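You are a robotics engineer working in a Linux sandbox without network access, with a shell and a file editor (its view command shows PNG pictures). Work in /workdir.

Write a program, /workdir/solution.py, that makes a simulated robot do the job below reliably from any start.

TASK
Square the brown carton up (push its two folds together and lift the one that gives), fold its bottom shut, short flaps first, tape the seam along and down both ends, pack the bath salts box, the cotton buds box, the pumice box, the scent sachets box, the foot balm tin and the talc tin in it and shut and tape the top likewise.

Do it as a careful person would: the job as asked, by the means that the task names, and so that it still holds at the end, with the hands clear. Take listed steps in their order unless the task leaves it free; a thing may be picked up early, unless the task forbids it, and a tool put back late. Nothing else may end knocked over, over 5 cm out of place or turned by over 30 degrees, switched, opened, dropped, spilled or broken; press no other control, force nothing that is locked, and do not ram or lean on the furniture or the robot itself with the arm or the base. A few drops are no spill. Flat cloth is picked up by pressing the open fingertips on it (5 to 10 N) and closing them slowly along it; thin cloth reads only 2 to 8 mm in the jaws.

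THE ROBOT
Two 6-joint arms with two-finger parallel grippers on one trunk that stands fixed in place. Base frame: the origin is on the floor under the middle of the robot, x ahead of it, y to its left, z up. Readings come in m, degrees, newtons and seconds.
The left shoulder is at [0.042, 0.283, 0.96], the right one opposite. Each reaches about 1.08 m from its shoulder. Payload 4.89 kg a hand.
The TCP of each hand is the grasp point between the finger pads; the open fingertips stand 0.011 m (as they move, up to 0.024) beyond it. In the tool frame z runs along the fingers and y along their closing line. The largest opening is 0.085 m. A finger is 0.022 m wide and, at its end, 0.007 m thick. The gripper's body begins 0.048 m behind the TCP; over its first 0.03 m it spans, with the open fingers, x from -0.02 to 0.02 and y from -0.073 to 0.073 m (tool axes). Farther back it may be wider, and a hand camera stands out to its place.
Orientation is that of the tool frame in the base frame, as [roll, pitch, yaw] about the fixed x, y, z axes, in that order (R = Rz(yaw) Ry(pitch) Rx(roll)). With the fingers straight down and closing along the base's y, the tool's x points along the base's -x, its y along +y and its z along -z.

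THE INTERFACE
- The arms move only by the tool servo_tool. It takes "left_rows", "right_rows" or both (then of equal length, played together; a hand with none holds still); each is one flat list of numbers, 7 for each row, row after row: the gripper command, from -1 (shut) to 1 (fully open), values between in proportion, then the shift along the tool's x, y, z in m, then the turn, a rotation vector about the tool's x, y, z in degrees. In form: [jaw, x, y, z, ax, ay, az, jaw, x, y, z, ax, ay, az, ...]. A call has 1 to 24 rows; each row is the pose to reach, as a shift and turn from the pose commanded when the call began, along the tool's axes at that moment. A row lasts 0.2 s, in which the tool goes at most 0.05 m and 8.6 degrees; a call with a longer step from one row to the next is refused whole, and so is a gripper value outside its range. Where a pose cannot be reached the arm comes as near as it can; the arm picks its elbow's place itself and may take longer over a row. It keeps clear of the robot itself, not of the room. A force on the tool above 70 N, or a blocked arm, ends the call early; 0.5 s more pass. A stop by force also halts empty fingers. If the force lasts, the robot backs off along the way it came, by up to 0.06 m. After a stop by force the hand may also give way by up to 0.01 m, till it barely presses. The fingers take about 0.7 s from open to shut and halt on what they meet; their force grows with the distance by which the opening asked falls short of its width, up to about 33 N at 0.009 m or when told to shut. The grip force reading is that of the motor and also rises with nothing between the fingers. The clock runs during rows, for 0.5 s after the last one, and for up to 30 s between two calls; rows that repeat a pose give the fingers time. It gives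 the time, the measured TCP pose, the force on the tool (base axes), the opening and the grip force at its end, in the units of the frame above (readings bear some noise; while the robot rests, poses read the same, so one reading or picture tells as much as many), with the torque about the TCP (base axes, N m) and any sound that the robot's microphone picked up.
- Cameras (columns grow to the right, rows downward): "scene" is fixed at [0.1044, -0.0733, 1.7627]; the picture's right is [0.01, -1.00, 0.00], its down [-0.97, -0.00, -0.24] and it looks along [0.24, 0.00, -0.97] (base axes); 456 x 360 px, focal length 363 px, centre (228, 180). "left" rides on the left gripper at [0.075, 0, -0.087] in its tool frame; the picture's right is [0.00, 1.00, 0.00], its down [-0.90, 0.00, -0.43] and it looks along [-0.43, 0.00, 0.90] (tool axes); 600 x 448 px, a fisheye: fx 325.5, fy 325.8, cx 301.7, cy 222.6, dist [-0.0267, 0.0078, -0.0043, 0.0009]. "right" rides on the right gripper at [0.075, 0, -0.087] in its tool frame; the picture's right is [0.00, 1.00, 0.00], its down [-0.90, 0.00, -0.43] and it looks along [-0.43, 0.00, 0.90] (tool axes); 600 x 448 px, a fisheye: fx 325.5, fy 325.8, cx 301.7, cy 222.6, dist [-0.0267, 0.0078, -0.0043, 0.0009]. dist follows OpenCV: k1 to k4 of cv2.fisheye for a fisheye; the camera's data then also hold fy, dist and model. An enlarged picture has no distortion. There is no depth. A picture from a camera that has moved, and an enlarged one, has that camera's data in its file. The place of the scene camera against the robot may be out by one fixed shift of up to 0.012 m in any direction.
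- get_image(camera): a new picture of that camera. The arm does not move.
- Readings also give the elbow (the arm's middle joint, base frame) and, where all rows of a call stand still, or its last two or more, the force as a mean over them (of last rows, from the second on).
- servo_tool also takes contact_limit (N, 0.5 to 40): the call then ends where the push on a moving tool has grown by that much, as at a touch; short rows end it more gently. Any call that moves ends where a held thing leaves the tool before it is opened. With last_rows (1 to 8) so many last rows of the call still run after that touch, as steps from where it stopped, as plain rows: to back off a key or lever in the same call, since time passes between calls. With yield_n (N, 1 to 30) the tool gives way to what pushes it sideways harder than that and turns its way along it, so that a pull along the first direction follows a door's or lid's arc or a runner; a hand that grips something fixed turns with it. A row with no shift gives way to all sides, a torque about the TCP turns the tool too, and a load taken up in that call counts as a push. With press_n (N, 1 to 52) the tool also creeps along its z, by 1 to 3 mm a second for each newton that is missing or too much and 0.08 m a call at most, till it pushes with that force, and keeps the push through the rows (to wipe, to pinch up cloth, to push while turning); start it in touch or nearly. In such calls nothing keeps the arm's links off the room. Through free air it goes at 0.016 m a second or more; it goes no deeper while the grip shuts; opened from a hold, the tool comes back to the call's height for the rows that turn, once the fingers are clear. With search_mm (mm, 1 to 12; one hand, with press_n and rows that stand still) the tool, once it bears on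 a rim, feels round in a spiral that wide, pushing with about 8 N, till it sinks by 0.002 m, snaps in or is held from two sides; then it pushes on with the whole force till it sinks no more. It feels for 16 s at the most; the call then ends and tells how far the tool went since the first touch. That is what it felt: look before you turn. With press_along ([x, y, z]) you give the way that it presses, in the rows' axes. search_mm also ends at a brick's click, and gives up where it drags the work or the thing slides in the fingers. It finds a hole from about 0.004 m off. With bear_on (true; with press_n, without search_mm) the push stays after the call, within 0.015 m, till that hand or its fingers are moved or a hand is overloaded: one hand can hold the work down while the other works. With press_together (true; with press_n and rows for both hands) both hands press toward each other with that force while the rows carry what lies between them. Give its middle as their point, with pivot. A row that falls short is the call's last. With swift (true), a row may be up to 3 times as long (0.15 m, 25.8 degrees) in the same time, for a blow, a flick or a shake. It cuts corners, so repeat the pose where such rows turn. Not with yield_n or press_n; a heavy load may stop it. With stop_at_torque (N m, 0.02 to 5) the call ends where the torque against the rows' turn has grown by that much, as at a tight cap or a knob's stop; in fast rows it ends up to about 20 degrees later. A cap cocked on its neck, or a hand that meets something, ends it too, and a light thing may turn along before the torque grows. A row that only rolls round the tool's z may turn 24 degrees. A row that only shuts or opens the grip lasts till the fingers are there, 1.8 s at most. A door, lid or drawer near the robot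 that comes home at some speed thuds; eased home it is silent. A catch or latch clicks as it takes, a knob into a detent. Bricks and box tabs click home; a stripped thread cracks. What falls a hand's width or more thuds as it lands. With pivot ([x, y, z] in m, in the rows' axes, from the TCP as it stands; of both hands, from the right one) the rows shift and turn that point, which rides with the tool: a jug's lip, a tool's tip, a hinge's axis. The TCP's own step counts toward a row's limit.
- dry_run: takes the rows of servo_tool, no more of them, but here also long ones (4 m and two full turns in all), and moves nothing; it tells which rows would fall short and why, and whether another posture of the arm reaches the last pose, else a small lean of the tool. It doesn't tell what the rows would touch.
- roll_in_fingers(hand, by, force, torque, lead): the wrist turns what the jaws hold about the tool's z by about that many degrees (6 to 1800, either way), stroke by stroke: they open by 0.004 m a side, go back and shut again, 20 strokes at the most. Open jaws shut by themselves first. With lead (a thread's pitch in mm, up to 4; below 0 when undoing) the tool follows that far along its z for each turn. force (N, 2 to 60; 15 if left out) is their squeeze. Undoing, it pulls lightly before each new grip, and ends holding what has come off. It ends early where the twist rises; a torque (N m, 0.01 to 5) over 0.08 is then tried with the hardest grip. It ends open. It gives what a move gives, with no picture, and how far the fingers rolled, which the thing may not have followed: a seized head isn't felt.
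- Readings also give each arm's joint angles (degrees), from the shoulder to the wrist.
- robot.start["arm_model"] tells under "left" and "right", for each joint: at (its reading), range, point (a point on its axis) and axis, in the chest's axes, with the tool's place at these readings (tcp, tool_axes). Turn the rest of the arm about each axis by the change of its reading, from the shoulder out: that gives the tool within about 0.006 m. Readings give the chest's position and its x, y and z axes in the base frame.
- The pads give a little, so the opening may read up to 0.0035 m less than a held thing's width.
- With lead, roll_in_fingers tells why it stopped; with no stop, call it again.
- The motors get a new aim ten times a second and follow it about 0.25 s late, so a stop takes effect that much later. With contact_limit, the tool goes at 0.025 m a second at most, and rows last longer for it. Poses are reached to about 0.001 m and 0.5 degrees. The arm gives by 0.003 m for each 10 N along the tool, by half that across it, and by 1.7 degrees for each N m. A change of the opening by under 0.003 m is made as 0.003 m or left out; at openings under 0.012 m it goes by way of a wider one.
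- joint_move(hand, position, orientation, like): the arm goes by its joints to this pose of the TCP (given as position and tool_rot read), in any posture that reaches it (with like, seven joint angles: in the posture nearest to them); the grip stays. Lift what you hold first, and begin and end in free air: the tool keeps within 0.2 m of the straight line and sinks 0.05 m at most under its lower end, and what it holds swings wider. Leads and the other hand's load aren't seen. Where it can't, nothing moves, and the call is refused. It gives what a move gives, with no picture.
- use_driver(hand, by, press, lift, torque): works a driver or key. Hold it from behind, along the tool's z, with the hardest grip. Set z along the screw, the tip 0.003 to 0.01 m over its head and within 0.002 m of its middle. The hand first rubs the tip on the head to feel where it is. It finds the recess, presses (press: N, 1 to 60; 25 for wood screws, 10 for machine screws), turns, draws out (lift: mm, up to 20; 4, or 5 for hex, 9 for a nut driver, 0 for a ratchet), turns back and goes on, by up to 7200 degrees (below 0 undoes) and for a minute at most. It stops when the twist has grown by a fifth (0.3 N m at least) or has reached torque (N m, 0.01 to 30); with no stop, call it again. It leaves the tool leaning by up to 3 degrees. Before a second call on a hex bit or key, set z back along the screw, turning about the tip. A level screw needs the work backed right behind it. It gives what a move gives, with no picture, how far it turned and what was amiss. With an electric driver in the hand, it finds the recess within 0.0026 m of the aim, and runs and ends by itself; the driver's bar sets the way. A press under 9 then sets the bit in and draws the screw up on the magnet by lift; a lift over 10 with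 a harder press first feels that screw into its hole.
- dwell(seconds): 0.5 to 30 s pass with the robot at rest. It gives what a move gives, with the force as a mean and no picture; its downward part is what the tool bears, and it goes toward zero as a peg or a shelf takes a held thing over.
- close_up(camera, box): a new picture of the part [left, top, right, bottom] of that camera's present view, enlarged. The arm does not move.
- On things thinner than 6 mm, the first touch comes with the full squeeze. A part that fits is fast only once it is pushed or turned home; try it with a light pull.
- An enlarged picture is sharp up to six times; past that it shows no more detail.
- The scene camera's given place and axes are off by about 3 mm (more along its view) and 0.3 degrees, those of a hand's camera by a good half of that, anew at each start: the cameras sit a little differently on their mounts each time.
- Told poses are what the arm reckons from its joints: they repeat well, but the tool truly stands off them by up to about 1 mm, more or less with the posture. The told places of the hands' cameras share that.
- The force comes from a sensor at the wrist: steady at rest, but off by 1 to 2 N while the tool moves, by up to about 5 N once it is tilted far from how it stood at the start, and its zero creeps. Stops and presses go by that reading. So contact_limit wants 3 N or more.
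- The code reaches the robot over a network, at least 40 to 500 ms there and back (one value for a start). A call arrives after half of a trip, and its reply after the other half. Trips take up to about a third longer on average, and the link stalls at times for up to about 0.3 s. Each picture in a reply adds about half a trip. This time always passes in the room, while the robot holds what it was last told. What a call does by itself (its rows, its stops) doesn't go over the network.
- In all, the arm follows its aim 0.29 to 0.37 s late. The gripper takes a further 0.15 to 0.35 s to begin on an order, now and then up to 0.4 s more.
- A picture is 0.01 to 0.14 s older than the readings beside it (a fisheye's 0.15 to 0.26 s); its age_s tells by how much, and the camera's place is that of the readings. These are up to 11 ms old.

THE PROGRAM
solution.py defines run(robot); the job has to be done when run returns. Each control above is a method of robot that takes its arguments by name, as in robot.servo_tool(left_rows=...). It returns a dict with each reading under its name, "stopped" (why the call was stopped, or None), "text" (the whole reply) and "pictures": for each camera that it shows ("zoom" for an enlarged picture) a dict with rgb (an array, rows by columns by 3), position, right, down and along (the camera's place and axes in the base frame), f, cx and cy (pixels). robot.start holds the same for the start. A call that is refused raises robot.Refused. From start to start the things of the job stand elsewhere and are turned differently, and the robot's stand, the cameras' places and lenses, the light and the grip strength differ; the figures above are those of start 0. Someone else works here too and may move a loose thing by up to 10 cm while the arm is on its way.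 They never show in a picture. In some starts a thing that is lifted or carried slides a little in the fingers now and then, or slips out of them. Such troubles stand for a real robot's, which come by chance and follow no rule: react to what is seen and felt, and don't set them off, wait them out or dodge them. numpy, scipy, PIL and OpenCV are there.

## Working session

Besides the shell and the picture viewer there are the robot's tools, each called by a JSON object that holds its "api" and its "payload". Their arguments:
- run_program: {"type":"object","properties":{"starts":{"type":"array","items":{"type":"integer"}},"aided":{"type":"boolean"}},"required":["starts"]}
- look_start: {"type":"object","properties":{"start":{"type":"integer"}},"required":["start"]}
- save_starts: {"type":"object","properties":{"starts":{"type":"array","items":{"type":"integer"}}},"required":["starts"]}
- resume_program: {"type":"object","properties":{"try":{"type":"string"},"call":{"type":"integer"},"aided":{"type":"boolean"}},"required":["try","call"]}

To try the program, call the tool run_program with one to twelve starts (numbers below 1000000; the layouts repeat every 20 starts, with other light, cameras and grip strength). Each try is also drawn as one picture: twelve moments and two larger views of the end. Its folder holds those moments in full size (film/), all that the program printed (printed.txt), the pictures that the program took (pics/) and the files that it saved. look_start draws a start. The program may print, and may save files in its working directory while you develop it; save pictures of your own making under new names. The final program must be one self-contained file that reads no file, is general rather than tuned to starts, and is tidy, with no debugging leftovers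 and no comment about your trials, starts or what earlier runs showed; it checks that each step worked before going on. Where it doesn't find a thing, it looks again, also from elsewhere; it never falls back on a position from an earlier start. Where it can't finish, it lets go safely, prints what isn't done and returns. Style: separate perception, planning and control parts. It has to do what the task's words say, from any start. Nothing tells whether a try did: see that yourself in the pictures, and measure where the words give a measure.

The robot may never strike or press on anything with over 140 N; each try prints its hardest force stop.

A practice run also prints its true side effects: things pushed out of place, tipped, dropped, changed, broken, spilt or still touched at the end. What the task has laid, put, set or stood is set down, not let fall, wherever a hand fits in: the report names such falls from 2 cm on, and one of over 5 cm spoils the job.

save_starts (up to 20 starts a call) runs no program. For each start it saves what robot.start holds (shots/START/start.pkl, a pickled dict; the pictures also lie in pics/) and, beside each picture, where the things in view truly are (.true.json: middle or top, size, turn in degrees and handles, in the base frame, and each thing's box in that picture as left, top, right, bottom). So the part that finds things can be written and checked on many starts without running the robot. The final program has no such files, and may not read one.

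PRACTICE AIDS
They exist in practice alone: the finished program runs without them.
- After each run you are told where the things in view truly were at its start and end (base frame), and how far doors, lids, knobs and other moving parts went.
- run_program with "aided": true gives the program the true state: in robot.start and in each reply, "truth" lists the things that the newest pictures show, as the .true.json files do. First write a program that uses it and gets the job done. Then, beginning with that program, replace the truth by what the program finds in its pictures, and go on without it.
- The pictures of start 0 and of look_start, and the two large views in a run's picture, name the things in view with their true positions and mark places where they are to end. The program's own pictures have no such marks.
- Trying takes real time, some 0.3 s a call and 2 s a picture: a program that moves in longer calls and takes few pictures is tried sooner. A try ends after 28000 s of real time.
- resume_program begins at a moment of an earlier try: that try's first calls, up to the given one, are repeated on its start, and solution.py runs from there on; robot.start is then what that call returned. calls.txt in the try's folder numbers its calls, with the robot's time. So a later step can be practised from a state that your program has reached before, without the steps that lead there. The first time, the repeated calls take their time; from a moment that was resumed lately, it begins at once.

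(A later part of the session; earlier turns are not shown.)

```bash
cd /workdir && cat src/s2_things.py
```

```text
# ======================================================================================
# The things
# ======================================================================================

Box = namedtuple("Box", "frame half")
# A colour's depth is the saturation that counts in full.
Colour = namedtuple("Colour", "hue depth glossy strict", defaults=(True, 1.5))
BROWN, DARK = Colour(36, 0.19, False, 1.0), Colour(None, 0, False)
RED, ORANGE = Colour(0, 0.3, False, 2.0), Colour(28, 0.3, False, 2.0)

# The packing board. Its frame has x away from the robot.
TABLE_Z, BOARD_Z = 0.740, 0.748
BOARD_HALF = np.array([0.17, 0.43])

# The carton, measured between its creases. Flat, its frame has the fold that gives at +x.
HALF_LENGTH, HALF_WIDTH, HALF_HEIGHT = 0.11, 0.075, 0.051
FLAP, CARD = 0.076, 0.003
SHORT_DROP = 0.004      # the short flaps hinge this much nearer to the middle than the long ones
SPRING_BACK = 0.57      # a crease keeps this share of its greatest bend
FLAT_HALF = np.array([HALF_LENGTH + HALF_WIDTH, HALF_HEIGHT + FLAP])

# The tape gun lies on its side. Its frame has x from the handle to the head and z up.
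GUN_LEVEL = 0.029       # of that frame over the board
GUN_GRIP = np.array([-0.042, -0.0165, 0.0])
GUN_ROLL, ROLL_RADIUS = np.array([0.036, 0.011, 0.0]), 0.052
GUN_HUB = GUN_ROLL + 0.026 * Z                 # the red top of the roll
GUN_RIM = np.array([0.036, 0.0645, -0.025])     # the roll's lower edge, on the side away from the roller
GUN_ROLLER, ROLLER_RADIUS = np.array([0.1412, -0.0497, 0.0]), 0.012
HANDLE, HANDLE_HALF = np.array([-0.0895, GUN_GRIP[1], 0.0]), np.array([0.063, 0.0105, 0.017])
HANDLE_WIDTH = 0.022    # as the jaws read it

# The goods, in the order of packing. Their frames lie in the middle of their bases, with x along
# their lengths. A hand fits into the carton only along its centre line, so they go there in three stacks.
Good = namedtuple("Good", "size round colour stack")
GOODS = {
    "bath salts box": Good(np.array([0.078, 0.050, 0.036]), False, Colour(277, 0.11), 0),
    "cotton buds box": Good(np.array([0.072, 0.046, 0.032]), False, Colour(176, 0.14), 1),
    "pumice box": Good(np.array([0.070, 0.044, 0.028]), False, Colour(33, 0.22), 0),
    "scent sachets box": Good(np.array([0.064, 0.048, 0.030]), False, Colour(352, 0.09), 1),
    "foot balm tin": Good(np.array([0.050, 0.050, 0.030]), True, Colour(118, 0.15), 2),
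    "talc tin": Good(np.array([0.044, 0.044, 0.038]), True, Colour(213, 0.15), 2),
}
LID = 0.009     # of a tin, only this much is coloured


class Carton(namedtuple("Carton", "x y yaw skew roll top bottom")):
    """The opened carton: its place, how far it is out of square, and how it is rolled about the seam.

    roll is 0 when upright; top and bottom tell how far the short and the long flaps are folded in.
    """

    def height(self):
        """Height of its middle over the board."""
        if self.roll % 180:
            return CARD + HALF_WIDTH * cos(self.skew)
        under = self.top if self.roll % 360 else self.bottom
        return HALF_HEIGHT + max(CARD, FLAP * cos(under[1]) - 0.001)

    def frame(self):
        """An upright frame at its middle, with x along the seam toward the right hand's end."""
        return placed(self.x, self.y, BOARD_Z + self.height(), self.yaw)

    def mouth(self):
        """The same frame, raised to the creases of the upper long flaps."""
        return self.frame() @ pose(HALF_HEIGHT * Z)

    @classmethod
    def lying(cls, flat, roll, skew):
        """The carton on its side, opened from the frame in which it lay flat."""
        x, y, _ = apply(flat, [HALF_WIDTH * (1 - sin(skew)) * X])[0]
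        return cls(x, y, yaw_of(flat) + 90 - roll, skew, roll, (0, 0), (0, 0))

    def flat(self):
        """The frame in which it would lie if it were pressed flat again."""
        return placed(self.x, self.y, BOARD_Z, self.yaw - 90 + self.roll) @ pose(HALF_WIDTH * (sin(self.skew) - 1) * X)

    def upper(self):
        return self.bottom if self.roll % 360 else self.top

    def folded(self, short, long):
        return self._replace(**{"bottom" if self.roll % 360 else "top": (short, long)})

    def faces(self):
        across = turned(Z, self.skew)[:3, 1]
        ends, sides = (HALF_LENGTH + 0.002) * X, (HALF_WIDTH + 0.002) * across
        faces = []
        for kind, middle, half, out in ((0, ends, sides, np.cross(across, Z)), (1, sides, ends, Y)):
            height = HALF_HEIGHT + 0.002 - (0 if kind else SHORT_DROP)
            for side in (1, -1):
                creases = [(side * middle + up * height, up, flaps[kind])
                           for up, flaps in ((-Z, self.bottom), (Z, self.top))]
                bottom, top = ((crease, crease + FLAP * (up * cos(angle) - side * out * sin(angle)))
                               for crease, up, angle in creases)
                faces += [(a - half, a + half, b + half, b - half) for a, b in (bottom, top, (bottom[0], top[0]))]
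        return apply(self.frame() @ turned(X, self.roll), faces)

    def box(self):
        return bounds(self.frame(), self.faces())


def bounds(frame, faces):
    """The least box along the axes of a frame that holds some faces."""
    points = apply(np.linalg.inv(frame), faces.reshape(-1, 3))
    return Box(frame @ pose((points.max(0) + points.min(0)) / 2), np.ptp(points, axis=0) / 2)


def prism(middle, half, height, sides=4):
    """The faces of an upright block, or with more sides of a drum, that stands on middle."""
    angles = (np.arange(sides) + 0.5) * 360 / sides
    ring = np.column_stack([cos(angles) * half[0], sin(angles) * half[1], 0 * angles]) / cos(180 / sides)
    following, up = np.roll(ring, 1, 0), height * Z
    return middle + np.concatenate([np.stack([ring, following, following + up, ring + up], 1),
                                    np.stack([ring, following, 0 * ring, 0 * ring], 1) + up])


# The rigid things: the faces by which each is seen, their colour, blocks that hold all of it, and the
# poses over the board in which it can come to rest, the proper one first.
Rigid = namedtuple("Rigid", "faces colour blocks rests")
FLAT, GUN = "flat carton", "tape gun"
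BOARD_FACES = prism(0 * Z, BOARD_HALF, 0.0)
FLAT_FACES = prism(0 * Z, FLAT_HALF, 3 * CARD)
HANDLE_FACES = prism(HANDLE - HANDLE_HALF[2] * Z, HANDLE_HALF, 2 * HANDLE_HALF[2])
GUN_RED_FACES = np.concatenate([HANDLE_FACES, prism(GUN_HUB, (0.037, 0.037), 0.0, 14)])
GUN_BLOCKS = [prism(np.array([x, y, -GUN_LEVEL]), half, 2 * GUN_LEVEL) for x, y, *half in
              ((-0.088, -0.0165, 0.066, 0.013), (0.033, 0.011, 0.057, 0.054), (0.122, -0.026, 0.032, 0.037))]


def ground(board, x, y):
    """The height of what a thing stands on, on the board or beside it."""
    over = np.max(np.abs(apply(np.linalg.inv(board), [(x, y, BOARD_Z)])[0, :2]) - BOARD_HALF)
    return np.interp(over, (0, 0.025), (BOARD_Z, TABLE_Z))


def on_roll(board, x, y, yaw, pitch):
    """The frame of a gun that stands on edge, with its roll at a place."""
    return placed(x, y, ground(board, x, y) + ROLL_RADIUS, yaw) @ turned(Y, pitch) @ turned(X, -90) @ pose(-GUN_ROLL)


def rigid_good(good):
    def faces(depth):
        return prism((good.size[2] - depth) * Z, good.size / 2, depth, 14 if good.round else 4)

    rests = [pose(), pose(good.size[1] / 2 * Z) @ turned(X, 90), pose(good.size[0] / 2 * Z) @ turned(Y, 90)]
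    return Rigid(faces(LID if good.round else good.size[2]), good.colour, [faces(good.size[2])], rests[:3 - good.round])


RIGID = {FLAT: Rigid(FLAT_FACES, BROWN, [FLAT_FACES], [pose()]),
         GUN: Rigid(GUN_RED_FACES, RED, GUN_BLOCKS, [pose(GUN_LEVEL * Z)]),
         **{name: rigid_good(good) for name, good in GOODS.items()}}


def upright(frame):
    return frame[2, 2] > 0.9


def rigid_faces(name, frame):
    """Of a gun that stands on edge, only the handle shows from all sides."""
    return HANDLE_FACES if name == GUN and not upright(frame) else RIGID[name].faces


def rigid_boxes(name, frame):
    return [bounds(frame, apply(frame, block)) for block in RIGID[name].blocks]
```

```bash
cd /workdir && cat src/s7_rig.py && sed -n 1,330p src/s8_job.py
```

```text
# ======================================================================================
# Control: the robot
# ======================================================================================

ROW_SHIFT, ROW_TURN, ROWS_A_CALL = 0.04, 8.0, 24


class Rig:
    """The robot's controls in terms of keys, with its latest readings."""

    def __init__(self, robot):
        self.robot, self.reading = robot, robot.start
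        self.loads, self.on_edge = dict.fromkeys(HANDS), False
        self.aim = {hand: Key(self.tool(hand), self.opening(hand)) for hand in HANDS}

    def tool(self, hand):
        axes = Rotation.from_euler("xyz", self.reading[hand + "_tool_rot"], degrees=True).as_matrix()
        return pose(self.reading[hand + "_position"], axes)

    def joints(self, hand):
        return np.delete(self.reading[hand + "_joint angles"], 2)

    def force(self, hand):
        return np.array(self.reading[hand + "_ft_force"])

    def opening(self, hand):
        return min(self.reading[hand + "_opening"], MOST_OPEN)

    def holds(self, hand):
        return self.reading[hand + "_grasp_force"] > 6 and self.opening(hand) > 0.012

    def arm(self, hand):
        return Arm(hand, self.joints(hand)[None], self.opening(hand), self.loads[hand])

    def free_share(self, hand, shift):
        """How much of a shift a hand can make before its arm comes too near to the other."""
        shares = np.linspace(0, 1, 11)
        tools = np.array([pose(share * shift) for share in shares]) @ self.tool(hand)
        joints = inverse(hand, tools, np.sign(self.joints(hand)[4]))
        gaps = Arm(hand, joints, self.opening(hand), self.loads[hand]).gap(self.arm(OTHER[hand]))
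        return shares[np.argmin(np.append(gaps >= min(gaps[0], 0) - 0.002, False)) - 1]

    def settle(self, *hands):
        """Take the poses as read for the commanded ones."""
        for hand in hands:
            self.aim[hand] = Key(self.tool(hand), self.aim[hand].opening)

    def send(self, rows, **limits):
        """One call. Gives why it ended early, if so."""
        def numbers(start, key):
            return [2 * key.opening / MOST_OPEN - 1, *np.concatenate(difference(start.tool, key.tool))]

        lists = {hand + "_rows": [float(value) for row in rows for value in numbers(self.aim[hand], row[hand])]
                 for hand in rows[0]}
        self.reading = self.robot.servo_tool(**lists, **limits)
        self.aim.update(rows[-1])
        stop = self.reading["stopped"] or ("out of reach" if "hand out of reach" in self.reading["text"] else None)
        if stop:
            self.settle(*HANDS)
        return stop

    def paced(self, rows, step, rest):
        """Fill in rows so that none is longer than step, and add some at rest."""
        state = {hand: self.aim[hand] for hand in HANDS if any(hand in row for row in rows)}
        filled = []
        for row in rows:
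            row = {**state, **row}
            count = max(max(np.divide(apart(state[hand].tool, row[hand].tool), (step, ROW_TURN))) for hand in row)
            filled += [{hand: Key(blend(state[hand].tool, row[hand].tool, share), row[hand].opening) for hand in row}
                       for share in np.linspace(0, 1, int(count) + 2)[1:]]
            state = row
        return filled + [state] * rest

    def play(self, rows, step=ROW_SHIFT, rest=0, touch=None):
        """Go through rows. With touch, end where the hands meet that force, and tell if they did."""
        limits = {"contact_limit": touch} if touch else {}
        waiting = self.paced(rows, step, rest)
        while waiting:
            sent, waiting = waiting[:ROWS_A_CALL], waiting[ROWS_A_CALL:]
            stop = self.send(sent, **limits)
            if not stop:
                continue
            lost = re.search(r"row (\d+) \((\w+) hand\): the held thing left", stop)
            if lost and self.loads[lost[2]] is None:        # a hand that only pressed on something left it
                waiting = self.paced(sent[int(lost[1]) - 1:] + waiting, step, 0)
            elif touch and "changed" in stop:
                return True
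            else:
                raise (OutOfReach if "out of reach" in self.reading["text"] else Setback)(stop)
        return False

    def grip(self, hand, opening):
        self.play([{hand: moved(self.aim[hand], opening=opening)}], rest=3)

    def bear(self, hand, force):
        """Press down with a hand and leave it pressing; force is as the wrist reads it."""
        along = (self.aim[hand].tool[:3, :3].T @ -Z).tolist()
        self.send([{hand: self.aim[hand]}] * 12, press_n=float(force), press_along=along, bear_on=True)
        self.settle(hand)

    def back_off(self, hand, shift):
        """Take a hand out of touch; empty fingers open a little as they go."""
        self.settle(hand)
        opening = min(self.aim[hand].opening + 0.005 * (self.loads[hand] is None), MOST_OPEN)
        loose = moved(self.aim[hand], opening=opening)
        self.play([{hand: loose}] * 2 + [{hand: moved(loose, shift)}], step=0.02, rest=2)
        self.settle(hand)

    def travel(self, goals, boxes, openings=None, board=None):
        """Go through free air to joint angles; a hand that holds something keeps its grip."""
        openings = {hand: key.opening if self.loads[hand] is not None else (openings or {}).get(hand, key.opening)
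                    for hand, key in self.aim.items()}
        widths = {hand: max(openings[hand], self.opening(hand)) for hand in HANDS}
        for _ in range(5):
            start = np.array([self.joints(hand) for hand in HANDS])
            goal = np.array([goals.get(hand, self.joints(hand)) for hand in HANDS])
            path = Router(start, goal, widths, self.loads, self.on_edge, boxes, board).route()
            if self.follow(path, {hand: openings[hand] for hand in goals}):
                return self.settle(*goals)
        raise Setback("the arms do not follow their route")

    def follow(self, path, openings):
        """Run along a path of postures; tell whether the joints kept to it."""
        tools = {hand: forward(hand, path[:, HANDS.index(hand)])[0] for hand in openings}
        marks = [0]
        for index in range(1, len(path)):
            beyond = min(index + 1, len(path) - 1)
            lengths = [np.divide(apart(way[marks[-1]], way[beyond]), (ROW_SHIFT, ROW_TURN)).max()
                       for way in tools.values()]
            if index == beyond or max(lengths + [span(path[marks[-1]], path[beyond]).max() / 0.08]) > 1:
                marks.append(index)
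        # A wrist may miss its way through the straight posture, so a call ends soon after that.
        crossed = 3 + np.flatnonzero(np.diff(np.sign(path[marks, :, 4]), axis=0).any(-1))
        for part in (leg[first:first + ROWS_A_CALL - 4] for leg in np.split(marks[1:], crossed)
                     for first in range(0, len(leg), ROWS_A_CALL - 4)):
            rows = [{hand: Key(tools[hand][index], openings[hand]) for hand in tools} for index in part]
            try:
                self.play(rows, step=1.2 * ROW_SHIFT, rest=2 * (part[-1] == marks[-1]))
            except OutOfReach:
                return False
            if span(path[part[-1]], [self.joints(hand) for hand in HANDS]).max() > 0.09:
                return False
        return True

    def picture(self, camera):
        return self.robot.get_image(camera=camera)["pictures"][camera]

    def view(self, camera):
        return View(self.picture(camera), np.concatenate([self.arm(hand).balls[0] for hand in HANDS]))


class Roller:
    """Guides the roller of the held gun by feel. Places are given as along, height and slope in a stroke's frame."""

    def __init__(self, rig, frame, in_hand):
        self.rig, self.frame, self.in_hand = rig, frame, in_hand
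        self.offset = 0 * Z     # how far the faces lie from where they were thought to be
        self.free = None        # what the wrist reads just off the face

    def go(self, places, push=0 * Z, rest=0, touch=15):
        """Go through places, as far past each as the push takes."""
        rows = within(self.frame @ pose(self.offset), [rolling(self.in_hand, *place, push) for place in places])
        if self.rig.play(rows, 0.01, rest, touch):
            raise Setback("the roller catches")
        if self.pried(0.003):
            raise Setback("the gun turns in the fingers")

    def land(self, place, push):
        """Come up to a face, and draw back from it till the wrist's reading no longer changes."""
        way = unit(push)
        self.offset = self.offset - 0.006 * way
        self.go([place], rest=3)
        for _ in range(5):
            nearer, self.offset = self.rig.force("left"), self.offset - 0.003 * way
            self.go([place], rest=3)
            self.free = self.rig.force("left")
            if (self.free - nearer) @ self.frame[:3, :3] @ way < 0.8 and not self.pried():
                break
        self.offset = self.offset + 0.006 * way

    def pried(self, by=0.0007):
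        return self.rig.opening("left") > HANDLE_WIDTH + by

    def refit(self):
        """On the seam, whose height is known: take what is felt beyond that for a slide of the gun in the fingers."""
        slide = self.offset[2] - np.clip(self.offset[2], 0, 0.004)
        self.in_hand = self.in_hand @ pose(slide * X)
        self.offset = self.offset + slide * (cos(START_SLOPE) * X - Z)

    def press(self, places, push):
        """Roll along a face, setting the push right at each place."""
        way, force = unit(push), np.linalg.norm(push)
        for place in places:
            for _ in range(8):
                self.go([place], push, rest=3)
                missing = force - (self.free - self.rig.force("left")) @ self.frame[:3, :3] @ way
                if -2 < missing < 1.2 + self.pried():
                    break
                self.offset = self.offset + way * np.clip(missing * way @ gun_give(place[2]) @ way, -0.003, 0.003)
            else:
                raise Setback("the roller does not meet the carton")


# ======================================================================================
# Control: looking
# ======================================================================================

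CARTON, TRIES = "carton", 3
MOVED = 0.014   # shift from which a thing counts as moved
WITHIN_REACH = pose((0.6, 0.1, BOARD_Z))        # the middle of the area that both arms can work in


class Scene:
    """What is known of the things, and the looking that keeps it up to date."""

    def __init__(self, rig):
        self.rig, self.board, self.carton = rig, None, None
        self.doubts = []        # the states in which the carton was before moves whose outcome is not yet seen
        self.frames = {}        # of the rigid things that lie on the board
        self.places = {}        # where they lay at first
        self.casts = {}         # of the cameras' colours
        self.camera_error = 0 * Z       # of the scene camera's place

    def boxes(self, *without):
        """What the arms must keep off; till the board is found, that is all the space where the work may lie."""
        if self.board is None:
            return [Box(pose((0.8, 0, BOARD_Z)), np.array([0.6, 1.0, 0.28]))]
        boxes = [box for name, frame in self.frames.items() if name not in without for box in rigid_boxes(name, frame)]
        if self.carton and CARTON not in without:
            boxes += [carton.box() for carton in (self.carton, *self.doubts)]
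        return behind(self.board, self.places.values()) + boxes

    def nearer_hand(self, frame):
        return "left" if (np.linalg.inv(self.board) @ frame)[1, 3] > 0 else "right"

    def expect(self, carton):
        self.carton, self.doubts = carton, self.doubts + [self.carton]

    def view(self, camera):
        """A new picture, balanced once the board is known. A camera's first one gives its cast, on the bare board."""
        view = self.rig.view(camera)
        view.origin -= self.camera_error * (camera == "scene")
        if self.board is not None:
            if camera not in self.casts:
                bare, = self.sifted([view], None)
                bare.balance(self.board, (0, 0), 0.16)
                self.casts[camera] = bare.tint
            view.balance(self.board, self.casts[camera], 0.07)
        return view

    def look(self, targets, distance, used, facing=None):
        """Pictures of a point for each hand, from directions that are not yet in used."""
        goals = dict.fromkeys(HANDS, PARKED)
        for hand, target in targets.items():
            other = Arm(OTHER[hand], goals[OTHER[hand]][None], MOST_OPEN)
            face = facing[hand] if facing else Z
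            joints = self.rig.joints(hand)
            goals[hand], sight = viewpoint(hand, joints, target, face, distance, used, self.boxes(), other)
            used.append(sight)
        self.rig.travel(goals, self.boxes(), dict.fromkeys(targets, MOST_OPEN))
        return [self.view(hand) for hand in targets]

    def survey(self):
        """Find the board and everything on it."""
        self.board, self.frames, self.casts = None, {}, {}
        self.rig.play([{hand: moved(key, max(0.0, 1.12 - key.tool[2, 3]) * Z) for hand, key in self.rig.aim.items()}])
        self.rig.travel(dict.fromkeys(HANDS, PARKED), self.boxes())
        flat, self.board = self.overlook()
        self.frames[FLAT] = flat
        views = self.scan([])
        likely = around(self.board, acrosses=(-0.08, -0.04, 0, 0.04, 0.08))
        self.board = find_rigid(views, BOARD_FACES, DARK, likely).thing
        for name in RIGID:
            found = search(self.sifted(views, name), self.board, name)
            self.frames[name] = found.thing
            if found.support < SURE:
                self.locate(name)
        self.places = dict(self.frames)
        error = flat[:3, 3] - self.frames[FLAT][:3, 3]
        self.camera_error = error * (np.linalg.norm(error) < 0.025)

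    def overlook(self):
        """The rough frames of the flat carton and of the board, as seen from above or else by the hands."""
        halves, used = {hand: apply(WITHIN_REACH, [0.15 * SIDE[hand] * Y])[0] for hand in HANDS}, []
        for attempt in range(TRIES):
            views = self.look(halves, 0.65, used) if attempt else [self.rig.view("scene")]
            flat = search_flat(views, WITHIN_REACH, (0.45, 0.65))
            board = find_board(views, flat.thing)
            if flat.support > SURE and board.support > SURE / 2:
                return flat.thing, board.thing
        raise Setback("the flat carton and its board are not to be seen")

    def scan(self, used):
        """Pictures of both halves of the board."""
        ends = {hand: apply(self.board, [0.27 * SIDE[hand] * Y])[0] for hand in HANDS}
        return self.look(ends, 0.42, used) + self.look(ends, 0.42, used)

    def inspect(self, name, frame, used):
        """Look closely for a rigid thing at a likely place. Gives the pictures, if it is found."""
        target = frame[:3, 3]
        if name == FLAT:
            views = self.look(dict.fromkeys(HANDS, target), 0.42, used)
        else:
            hand = self.nearer_hand(frame)
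            views = self.look({hand: target}, 0.36, used) + self.look({hand: target}, 0.36, used)
        found = self.seek(name, views, True)
        if found.support < SURE:
            return None
        self.frames[name] = giving_fold_ahead(views, found.thing) if name == FLAT else found.thing
        return views

    def locate(self, name):
        """Find a rigid thing where it was last seen, or else anywhere on the board."""
        used, lost = [], False
        for _ in range(TRIES + 1):
            likely = self.seek(name, self.scan(used), True).thing if lost else self.frames[name]
            views = self.inspect(name, likely, used[-2:])
            lost = not views
            if views and apart(likely, self.frames[name])[0] < 0.06:       # well within the pictures
                return self.review(views)
        raise Setback(f"the {name} is not to be seen")

    def sifted(self, views, name):
        """The pictures without the other things, which could hide this one or be taken for it."""
        if self.carton:     # the gun's handle may rise in front of it
            views = [view.without(self.carton.faces(), RED if name == GUN else None) for view in views]
        faces = [apply(frame, block) for other, frame in self.frames.items() if other != name
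                 for block in RIGID[other].blocks]
        return [view.without(np.concatenate(faces)) for view in views] if faces and name != FLAT else views

    def near(self, name, views):
        """A rigid thing, fitted from where it is thought to be."""
        frame = self.frames[name]
        return find_rigid(self.sifted(views, name), rigid_faces(name, frame), RIGID[name].colour, [frame])

    def seek(self, name, views, fallen=False):
        """A rigid thing, there or anywhere else."""
        return best_of(self.near(name, views), search(self.sifted(views, name), self.board, name, fallen))

    def review(self, views):
        """Have a close look at any thing that seems in some pictures to have been moved."""
        for name in [name for name in self.frames if name != FLAT]:
            near = self.near(name, views)
            found = self.seek(name, views) if near.merit < 0 else near
            if found.support > CERTAIN and found.merit > 0.15 and apart(self.frames[name], found.thing)[0] > MOVED:
                self.inspect(name, found.thing, [])

    def take_stock(self, *without):
        """Look for the carton, and for each thing that is not seen in its place."""
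        if self.carton:
            self.locate_carton()
        views = self.scan([])
        for name in [name for name in self.frames if name not in without]:
            if self.near(name, views).support < SURE:
                with suppress(Setback):
                    self.locate(name)

    def confirm(self, name, camera):
        """Check that a thing still lies there; a hand that hovers over it refines its place."""
        found = self.near(name, [self.view(camera)])
        if found.support < SURE or apart(self.frames[name], found.thing)[0] > MOVED:
            return False
        if camera in HANDS:
            self.frames[name] = found.thing
        return True

    def locate_carton(self):
        """Find the opened carton, which is as expected or else still as it was before. Gives the pictures."""
        used = []
        for wide in (False, True, True):
            views = self.look(dict.fromkeys(HANDS, self.carton.frame()[:3, 3]), 0.42 + 0.06 * wide, used)
            found = best_of(*(find_carton(views, carton, wide) for carton in (self.carton, *self.doubts)), lead=0.7)
            if found.support > SURE:
                self.carton, self.doubts = found.thing, []
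                self.review(views)
                return views
        raise Setback("the carton is not to be seen as it should be")

    def confirm_carton(self):
        """Check, with the hands about to touch it, that the carton still stands there and fits nowhere else better."""
        views = [self.view(camera) for camera in ("scene", *HANDS)]
        found = best_of(find_carton(views, self.carton), find_carton(views, self.carton, True), lead=0.5)
        if found.support < SURE / 2 or apart(self.carton.frame(), found.thing.frame())[0] > MOVED:
            raise Setback("the carton has moved")

    def taped(self, views):
        """Whether the tape is seen on the seam and on both ends, in some pictures or in new ones."""
        mouth, used = self.carton.mouth(), []
        ends = {hand: -SIDE[hand] * mouth[:3, 0] for hand in HANDS}
        for _ in range(2):
            views = views + self.look({hand: mouth[:3, 3] + 0.07 * end for hand, end in ends.items()}, 0.34, used, ends)
            if min(tape_seen(views, self.carton)) > 0.9:
                return True
        return False


# ======================================================================================
# Control: the job
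# ======================================================================================

CLASP_FORCE, HOLD_FORCE, START_FORCE, TOP_FORCE, END_FORCE = 15.0, 24.0, 5.5, 6.5, 5.0
DRAG_FORCE = {FLAT: 7.0, GUN: 15.0}
ASIDE = (-0.002, -0.007, 0.003)     # the roller's aim beside the seam, strip by strip, as it tends to run off it
AJAR = 48       # long flaps that were pressed shut and let go
FLAT_SKEW, USUAL_SKEW = 88, 22      # of the flat carton and of the opened one
MOST_SKEW = 34                      # that a clasp takes out
Held = namedtuple("Held", "name hand put_back")


class Job:
    def __init__(self, robot):
        self.rig = Rig(robot)
        self.scene = Scene(self.rig)
        self.gun_grip = self.gauge = self.held = None
        self.homes = {}         # where the gun belongs, till it is seen to be back there
        self.fallen = None      # what has slipped out of the fingers, till it is found and set right
        self.misses = 0         # strips that have failed to cover the seam in hand
        self.packed = []

    def run(self):
        scene = self.scene
        steps = [("find the things", self.survey),
                 ("square the carton up", self.square),
                 ("turn its bottom up", lambda: self.turn(180, self.closing_steps())),
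                 ("fold the bottom's short flaps", self.fold_short_flaps),
                 ("fold the bottom's long flaps", self.fold_long_flaps),
                 ("tape the bottom", self.tape),
                 ("put the tape gun back", lambda: self.set_right(GUN)),
                 ("turn the carton upright", lambda: self.turn(0, [self.packing_step()] + self.closing_steps())),
                 *[("pack the goods", self.pack_one)] * len(GOODS),
                 ("fold the top's short flaps", self.fold_short_flaps),
                 ("fold the top's long flaps", self.fold_long_flaps),
                 ("tape the top", self.tape),
                 ("put the tape gun back", lambda: self.set_right(GUN))]
        for index, (_, step) in enumerate(steps):
            trouble = self.attempt(step)
            if trouble:
                print(f"Stopped: {trouble}. Not done: " + "; ".join(dict(steps[index:])) + ".")
                print("Not packed: " + (", ".join(self.waiting()) or "nothing") + ".")
                break
        self.fallen = None
        self.attempt(lambda: self.rig.travel(dict.fromkeys(HANDS, PARKED), scene.boxes()))

    def attempt(self, step):
        """Do a step, getting clear and looking anew after each setback. Gives the last trouble, if it failed."""
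        trouble = None
        for _ in range(TRIES + 1):
            try:
                self.empty_hands()
                if trouble and self.scene.places:
                    self.scene.take_stock(self.fallen)
                if self.fallen:
                    self.set_right(self.fallen)
                return step()
            except (Setback, ValueError, self.rig.robot.Refused) as setback:
                trouble = str(setback)
                self.get_clear()
        return trouble

    def get_clear(self):
        """Take the hands off the work: first the one that holds something, while the other may keep the carton down."""
        rig = self.rig
        rig.settle(*HANDS)
        for hand in sorted(HANDS, key=lambda hand: rig.loads[hand] is None) * 3:
            balls = rig.arm(hand).balls[:, FROM_ELBOW]
            if min(box_gap(balls, self.scene.boxes()), level_room(balls)) < ENOUGH:
                shift = 0.08 * Z if rig.loads[hand] is not None else 0.05 * (Z - rig.tool(hand)[:3, 2])
                with suppress(Setback, rig.robot.Refused):
                    rig.back_off(hand, shift * rig.free_share(hand, shift))

    def empty_hands(self):
        """Put back what a hand holds; if it has slipped out, expect it under the hand."""
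        held = self.held
        if held and self.rig.holds(held.hand):
            held.put_back()
        elif held:
            self.fallen = held.name
            self.scene.frames[held.name] = pose((*self.rig.tool(held.hand)[:2, 3], BOARD_Z)) @ RIGID[held.name].rests[0]
            self.let_go(MOST_OPEN)

    def set_right(self, name):
        """Find a thing and bring it to lie as it should, the gun where it was taken from."""
        scene, self.fallen = self.scene, name
        for _ in range(2 * TRIES):
            scene.locate(name)
            frame = scene.frames[name]
            if upright(frame) and np.less(apart(self.homes.get(name, frame), frame), (0.03, 18)).all():
                self.fallen = None
                self.homes.pop(name, None)
                return
            if name == GUN and self.make_gun_room():
                self.take_gun()
                self.empty_hands()
            elif upright(frame):
                options = gun_options(self.gun_grip, frame)[:4]
                shift, _ = plan_slide(frame, np.concatenate(GUN_BLOCKS), options, scene.board, scene.boxes(GUN))
                self.drag(GUN, shift)
            else:
                self.tip_over(name, frame)
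        raise Setback(f"the {name} does not come to lie as it should")

    def tip_over(self, name, frame):
        """Bring a thing that stands on edge back onto its underside."""
        rig, scene, home = self.rig, self.scene, self.homes.get(name)
        option, room = plan_tipping(name, frame, scene.nearer_hand(frame), scene.board, scene.boxes(name), home)
        if room <= 0:
            raise Setback(f"there is no room to lay the {name} down")
        _, beside, pinch, carry, tip, let_go, leave = self.approach(option, pose())
        if rig.play(beside, step=0.01, touch=6) or rig.play(pinch, rest=4) or rig.play(carry + tip, 0.01, touch=20):
            raise Setback(f"something is in the way at the {name}")
        rig.play(let_go, rest=3)
        rig.play(leave, step=0.01)

    # ---- Common moves

    def pick_option(self, frame, options, *handled, own=None):
        """The best option, given that the hands may come near the things that are handled."""
        option, room = choose(frame, options, self.scene.boxes(*handled), own)
        if room <= 0:
            raise Setback("the arms have no room")
        return option

    def approach(self, option, frame):
        """Travel to an option's first row, with an idle hand out of the way. Gives its phases in the base frame."""
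        openings = {hand: key.opening for hand, key in option.phases[0][0].items()}
        goals = {**dict.fromkeys(HANDS, PARKED), **first_joints(option, frame)}
        self.rig.travel(goals, self.scene.boxes(), openings, self.scene.board)
        return [within(frame, phase) for phase in option.phases]

    def come_beside(self, rows):
        if self.rig.play(rows, step=0.005, rest=2, touch=8):
            raise Setback("something is in the way beside the carton")
        self.scene.confirm_carton()
```

```bash
cd /workdir && cat src/s6_plan.py
```

```text
# ======================================================================================
# Planning: choosing among options, places and routes
# ======================================================================================

PLENTY, ENOUGH = 0.025, 0.008      # clearances


class Setback(Exception):
    """Something did not go as planned."""


class OutOfReach(Setback):
    """An arm could not take a pose."""


def samples(option):
    """The keys of each hand at up to three rows of each phase."""
    state, rows = {}, []
    for phase in option.phases:
        chosen = np.linspace(-1, len(phase) - 1, 4)[1:].round().clip(0)
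        for index, row in enumerate(phase):
            state = {**state, **row}
            rows += [state] * (index in chosen)
    return {hand: [row[hand] for row in rows] for hand in option.bends}


def clearance(frames, options, boxes, own=None):
    """The least clearance of options (columns) that are carried out in some frames (rows).

    own is the box of the thing worked on, in those frames; the arms must keep off it, the hands not.
    """
    if not options:
        raise Setback("the hands do not fit there in any way")
    keys, load = [samples(option) for option in options], options[0].load
    room, joints, openings = np.full(len(frames) * len(options), PLENTY), {}, {}
    for hand in options[0].bends:
        tools = np.asarray(frames)[:, None, None] @ np.array([[key.tool for key in each[hand]] for each in keys])
        angles = inverse(hand, tools, np.array([[option.bends[hand]] for option in options])).reshape(len(room), -1, 6)
        leap = np.nan_to_num(np.abs(np.diff(angles, axis=1))).max((1, 2), initial=0)
        swing = np.nan_to_num(np.abs(angles[..., 4])).min(-1)
        room = np.minimum.reduce([room, joint_room(angles).min(-1), 0.002 * (swing - LEAST_SWING),
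                                  0.002 * (140 - leap)])
        joints[hand] = angles
        openings[hand] = np.tile([[key.opening for key in each[hand]] for each in keys], (len(frames), 1))
    frames = np.repeat(frames, len(options), 0)
    for row in range(angles.shape[1]):
        alive = np.flatnonzero(room > 0)
        for part in (alive[first:first + 500] for first in range(0, len(alive), 500)):
            arms = [Arm(hand, joints[hand][part, row], openings[hand][part, row], load if hand == "left" else None)
                    for hand in joints]
            gaps = [arms[0].gap(arms[1] if len(arms) > 1 else Arm(OTHER[hand], PARKED[None], MOST_OPEN))]
            for arm in arms:
                gaps += [arm.own_room(), level_room(arm.body), box_gap(arm.balls[:, FROM_ELBOW], boxes)]
                gaps += [box_gap(arm.links[:, FROM_ELBOW], [Box(frames[part] @ own.frame, own.half)])] if own else []
            room[part] = np.minimum.reduce([room[part]] + gaps)
    return room.reshape(-1, len(options))


def choose(frame, options, boxes, own=None):
    """The first option with ample clearance, or else that with the most, and its clearance."""
    groups = [list(alike) for _, alike in groupby(options, lambda option: set(option.bends))] or [[]]
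    room = np.concatenate([clearance([frame], group, boxes, own)[0] for group in groups])
    best = np.argmax(np.minimum(room, 2 * ENOUGH))
    return options[best], room[best]


# A step is a list of parts, each a list of options, in a frame that lies at offset from the carton's middle.
# The arms and the carton must keep off the boxes, and the carton also out of the spaces.
Step = namedtuple("Step", "offset parts boxes spaces", defaults=([],))
MOUTH = pose(HALF_HEIGHT * Z)


def solid(offset):
    """The carton with its flaps up, in the frame of a step."""
    return Box(np.linalg.inv(offset), np.array([HALF_LENGTH, HALF_WIDTH, HALF_HEIGHT + 0.03]))


def step_room(cartons, step):
    """The clearance of a step for each of some places of the carton."""
    if not cartons:
        return np.zeros(0)
    frames = np.array([carton.frame() @ step.offset for carton in cartons])
    bodies = np.array([surface(carton.faces()) for carton in cartons])
    room = np.minimum(box_gap(bodies, step.boxes + step.spaces), PLENTY)
    for options in step.parts:
        alive = np.flatnonzero(room > 0)
        if len(alive):
            best = clearance(frames[alive], options, step.boxes, solid(step.offset)).max(-1)
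            room[alive] = np.minimum(room[alive], best)
    return room


def spots(carton, board, boxes):
    """The carton at those places on the board where it stands clear of other things."""
    found, overhang = [], 0.045 * bool(carton.roll % 180)       # lying, it has a wide foot
    for frame in around(board, np.arange(-0.09, 0.061, 0.03), np.arange(-0.12, 0.161, 0.04), range(-140, -39, 10)):
        spot = carton._replace(x=frame[0, 3], y=frame[1, 3], yaw=yaw_of(frame))
        balls = surface(spot.faces())
        foot = apply(np.linalg.inv(board), balls[balls[:, 2] < BOARD_Z + 0.01, :3])
        if (np.abs(foot[:, :2]) < BOARD_HALF + overhang).all() and box_gap(balls, boxes + TRUNK) > 0.015:
            found.append(spot)
    return found


def merit_of(room):
    return np.maximum(room, 0) + np.clip(room, 0, ENOUGH) + ENOUGH * (room > 0)


def plan_carry(start, end, steps, board, boxes, least=-np.inf):
    """Where and how to carry the carton, so that it lies as end does and the coming steps have room.

    The first step must get more clearance than least. Gives the plan's worth, the place and each hand's clasp.
    """
    roll, styles = end.roll - start.roll, {}
    for hand in HANDS:
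        options = [clasp_option({hand: style}) for style in clasp_styles(start, roll, hand)]
        rooms = clearance([start.frame()], options, boxes)[0]
        styles[hand] = [option.style for option, room in zip(options, rooms) if room > 0]
    places = spots(end, board, boxes) if all(styles.values()) else []
    clasps = [[clasp_option(style, roll) for style in each] for each in styles.values()]
    arrival = step_room(places, Step(pose(), clasps, boxes))
    score = np.array([-np.dot(apart(start.frame(), place.frame()), (0.004, 0.00002)) for place in places])
    score, room = np.where(arrival > 0, score, -np.inf), np.where(arrival > 0, PLENTY, -PLENTY)
    for index, step in enumerate(steps):
        alive = np.flatnonzero(room > 0)
        room[alive] = np.minimum(room[alive], step_room([places[i] for i in alive], step))
        score += 0.7 ** index * merit_of(room) - np.where((room <= least) & (index == 0), np.inf, 0)
    best, walls = (-np.inf, None, None), carried(np.linalg.inv(start.frame()), surface(start.faces()))
    hopes = score + 4 * np.minimum(arrival - 1.5 * ENOUGH, 0)
    for index in np.argsort(-hopes)[:40]:
        way = np.array([carrying(start, places[index], share) for share in (0.25, 0.5, 0.75)])
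        if hopes[index] > best[0] and box_gap(carried(way, walls), boxes).min() > 0.004:
            chosen, room = plan_clasp(start, places[index], styles, boxes)
            worth = score[index] + 4 * min(room - 1.5 * ENOUGH, 0)
            if room > 0 and worth > best[0]:
                best = worth, places[index], chosen
    return best


def plan_clasp(start, end, styles, boxes):
    """The best clasp of each hand for one carry, and the clearance with both."""
    chosen = {}
    for hand in HANDS:
        chosen.update(choose(pose(), [carry_option(start, end, style) for style in styles[hand]], boxes)[0].style)
    return chosen, clearance([pose()], [carry_option(start, end, chosen)], boxes)[0, 0]


def plan_slide(frame, faces, options, board, boxes):
    """The shift, in a frame, that takes some faces past other things to where an option has room, and its worth."""
    shifts, balls = grid((0.12, 0.12), 0.01).reshape(-1, 3), surface(faces)
    halfway, frames = (frame @ pose(share * shifts, np.tile(np.eye(3), (len(shifts), 1, 1))) for share in (0.5, 1))
    free = box_gap(carried(halfway, balls), boxes) >= min(box_gap(carried(frame, balls), boxes), 0)
    over = (np.abs(apply(np.linalg.inv(board) @ frames, balls[:, :3])[..., :2]) - BOARD_HALF).max((1, 2))
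    room = np.minimum(clearance(frames, options, boxes).max(-1), box_gap(carried(frames, balls), boxes))
    worth = np.minimum(room, ENOUGH + 0.004) - 0.02 * np.linalg.norm(shifts, axis=-1) - 0.2 * np.maximum(over, 0)
    best = np.argmax(np.where(free, worth, -np.inf))
    return shifts[best], worth[best]


def plan_tipping(name, frame, hand, board, boxes, home=None):
    """The option for tipping over a thing that stands on its side, at the best place nearby, and its clearance.

    A thing that has a home should come to lie within a quarter turn of how it lies there.
    """
    x, y, _ = apply(frame, [GUN_ROLL * (name == GUN)])[0]
    pinching = [option._replace(phases=option.phases[:3]) for option in tipping_options(name, frame, hand, frame)]
    able, plans = clearance([pose()], pinching, boxes)[0] > 0, []
    for yaw in (0, 40, -40, 80, -80):
        end = placed(x, y, BOARD_Z - ground(board, x, y), yaw) @ pose((-x, -y, 0)) @ frame
        lying = tipping(name, end, 90) @ end
        landed = apply(lying, np.concatenate(RIGID[name].blocks))
        tips = [option._replace(phases=option.phases[4:]) for option in tipping_options(name, frame, hand, end)]
        shift, worth = plan_slide(pose(), landed, list(compress(tips, able)), board, boxes)
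        option, room = choose(pose(), tipping_options(name, frame, hand, pose(shift) @ end), boxes)
        turning = abs(yaw) + (0 if home is None else 10 * max(apart(home, lying)[1] - 90, 0))
        plans.append((min(worth, room) - 0.00002 * turning + (room > 0), option, room))
    return max(plans, key=lambda plan: plan[0])[1:]


def plan_gun_grip(places, boxes):
    """The gun's frame in a hand that takes it as upright as its reach to some places allows, and the clearance."""
    grips = [gun_in_hand(lean) for lean in (0, 8, 14, 17, 20)]
    rooms = [min(ENOUGH, *(choose(place, gun_options(grip, place), boxes)[1] for place in places)) for grip in grips]
    return grips[np.argmax(rooms)], max(rooms)


def plan_packing(name, good, carton, packed, boxes):
    """The options for picking a good and for placing it, with one grip, and their clearance."""
    ways, plans = list(product(range(0, 360, 20 if GOODS[name].round else 180), (0.02, 0.014, 0.009))), []
    for hand in HANDS:
        places = place_options(name, hand, packed)
        for place, place_room in zip(places, clearance([carton.frame()], places, boxes, solid(pose()))[0]):
            picks = [pick_option(hand, place.style, *way) for way in ways]
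            for pick, (_, spare), room in zip(picks, ways, clearance([good], picks, boxes + [carton.box()])[0]):
                way = span(first_joints(pick, good)[hand], first_joints(place, carton.frame())[hand])
                effort = way + 3 * pick.style.tool[2, 2]
                room = min(room, place_room, spare / 2)
                plans.append((room - 0.001 * np.nan_to_num(effort), pick, place, room))
    return max(plans, key=lambda plan: plan[0])[1:]


def first_joints(option, frame):
    return {hand: inverse(hand, frame @ key.tool, option.bends[hand]) for hand, key in option.phases[0][0].items()}


# ---- Viewpoints

CAMERA_IN_HAND = np.array([0.075, 0, -0.087])
CLEAR_SIGHT = turned(Y, -11)       # along its z the hand's camera looks past the fingers
SWEEP = np.array([0.012, 0.012, 0.010, 0.006, 0.005, 0.003])      # how far a degree of each joint moves the arm


def span(first, second):
    """About how far an arm moves between two postures."""
    return np.linalg.norm((first - second) * SWEEP, axis=-1)


def viewpoint(hand, joints, target, facing, distance, used, boxes, other):
    """Joint angles near the given ones from which a hand sees a face at target, and not along used directions."""
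    views = [(-back, turned(Z, heading)[:3, :3] @ side)
             for heading, lean in product(range(0, 360, 30), (15, 30, 45))
             for back in [leaning(X * cos(heading) + Y * sin(heading), lean)[0]] for side in (X, Y, -X, -Y)]
    sight, side = np.moveaxis(views, 1, 0)
    side = unit(side - sight * (side * sight).sum(-1, keepdims=True))
    cameras = pose(target - distance * sight, np.stack([side, np.cross(sight, side), sight], -1))
    tools = cameras @ CLEAR_SIGHT.T @ pose(-CAMERA_IN_HAND)
    angles, sight = np.concatenate([inverse(hand, tools, bend) for bend in (1, -1)]), np.tile(sight, (2, 1))
    arm = Arm(hand, angles, MOST_OPEN)
    room = np.minimum.reduce([arm.own_room(), box_gap(arm.balls, boxes), arm.gap(other)])
    likeness = np.max(sight @ np.reshape(list(used) + [0 * Z], (-1, 3)).T, -1)
    cost = np.nan_to_num(span(angles, joints)) + 100 * np.maximum(PLENTY - room, 0)
    cost += 10 * np.maximum(likeness - cos(50), 0) + 10 * np.maximum(sight @ facing + cos(55), 0)
    cost += 0.05 * np.maximum(40 - np.nan_to_num(angles[:, 2]), 0)      # an arm that is almost straight is unsure
    cost[np.nan_to_num(np.abs(angles[:, 4])) < 2 * LEAST_SWING] = np.inf
    return angles[np.argmin(cost)], sight[np.argmin(cost)]


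# ---- Routes

class Router:
    """Finds a free way between two postures of both arms, each given as 2 x 6 joint angles.

    With on_edge, the left hand stays near level, as the gun in it must. With a board, loads stay over it.
    """

    def __init__(self, start, goal, openings, loads, on_edge, boxes, board=None):
        self.ends, self.boxes, self.board = np.array([start, goal]), boxes, board
        self.openings, self.loads, self.on_edge = openings, loads, on_edge
        if not np.isfinite(self.ends).all():
            raise Setback("a pose is out of the arms' reach")
        self.at_ends, self.wanted = self.gaps(self.ends), PLENTY

    def gaps(self, postures):
        """For each posture, each arm's clearance from itself, the things and the board, then that between the arms."""
        arms = [Arm(hand, postures[:, i], self.openings[hand], self.loads[hand]) for i, hand in enumerate(HANDS)]
        gaps = [gap for arm in arms for gap in (arm.own_room(), box_gap(arm.balls, self.boxes), level_room(arm.balls))]
        if self.on_edge:
            gaps[0] = np.minimum(gaps[0], PLENTY + 0.3 * (cos(GUN_TIP - 3) - np.abs(arms[0].tools[:, 2, 2])))
        for i, load in enumerate(self.loads[hand] for hand in HANDS):
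            if load is not None and self.board is not None:
                middle = apply(np.linalg.inv(self.board) @ arms[i].tools, load[:, :3]).mean(1)
                inside = (BOARD_HALF + 0.015 - np.abs(middle[:, :2])).min(-1)
                gaps[3 * i + 2] = np.minimum(gaps[3 * i + 2], 0.3 * inside)
        return np.column_stack(gaps + [arms[0].gap(arms[1])])

    def free(self, postures):
        """Near the ends, hardly more clearance is asked for than there is at the ends themselves."""
        away = span(postures[:, None], self.ends)
        away = np.concatenate([np.repeat(away, 3, -1), away.max(-1, keepdims=True)], -1)
        needed = np.minimum(self.wanted, (self.at_ends - 0.003 + 5 * self.wanted * away).min(1))
        return (self.gaps(postures) > needed).all(-1)

    @staticmethod
    def line(first, second, step=0.02):
        return np.linspace(first, second, int(span(first, second).max() / step) + 2)[1:]

    def advance(self, first, second):
        """The farthest free posture on the line toward second, and whether that is second itself."""
        line = self.line(first, second)
        count = np.argmin(np.append(self.free(line), False))
        return (second, True) if count == len(line) else (line[count - 2] if count > 1 else first, False)

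    def route(self):
        """Grow a tree of ways from either end till they meet; then cut the corners."""
        random, trees = np.random.default_rng(0), [[[end]] for end in self.ends]
        spread = np.array([1, 1, 1, 2, 2, 2]) * (span(*self.ends) > 0)[:, None]
        target = self.ends[0]
        for attempt in range(1500):
            self.wanted, chains = np.interp(attempt, (100, 600), (PLENTY, ENOUGH)), []
            for tree in trees if attempt % 2 == 0 else trees[::-1]:
                chain = min(tree, key=lambda known: span(known[-1], target).sum())
                target, met = self.advance(chain[-1], target)
                chains.append(chain + [target])
                tree.append(chains[-1])
            if met:
                first, second = chains[::1 - 2 * (attempt % 2)]
                return self.shortened(first + second[::-1], random)
            target = self.ends[0] + random.random() * (self.ends[1] - self.ends[0])
            target += random.normal(size=(2, 6)) * spread * random.uniform(3, 35)
            target = np.clip(target, JOINT_LOW, JOINT_HIGH)
        if self.board is None:
            raise Setback("there is no free way for the arms")
        return Router(*self.ends, self.openings, self.loads, self.on_edge, self.boxes).route()

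    def shortened(self, corners, random):
        path = np.concatenate([corners[:1]] + [self.line(*pair) for pair in zip(corners, corners[1:])])
        for _ in range(40 * (len(corners) > 5)):
            first, last = np.sort(random.integers(-len(path) // 4, len(path) * 5 // 4, 2).clip(0, len(path) - 1))
            line = self.line(path[first], path[last])
            if len(line) < last - first and self.free(line).all():
                path = np.concatenate([path[:first + 1], line, path[last + 1:]])
        return path
```

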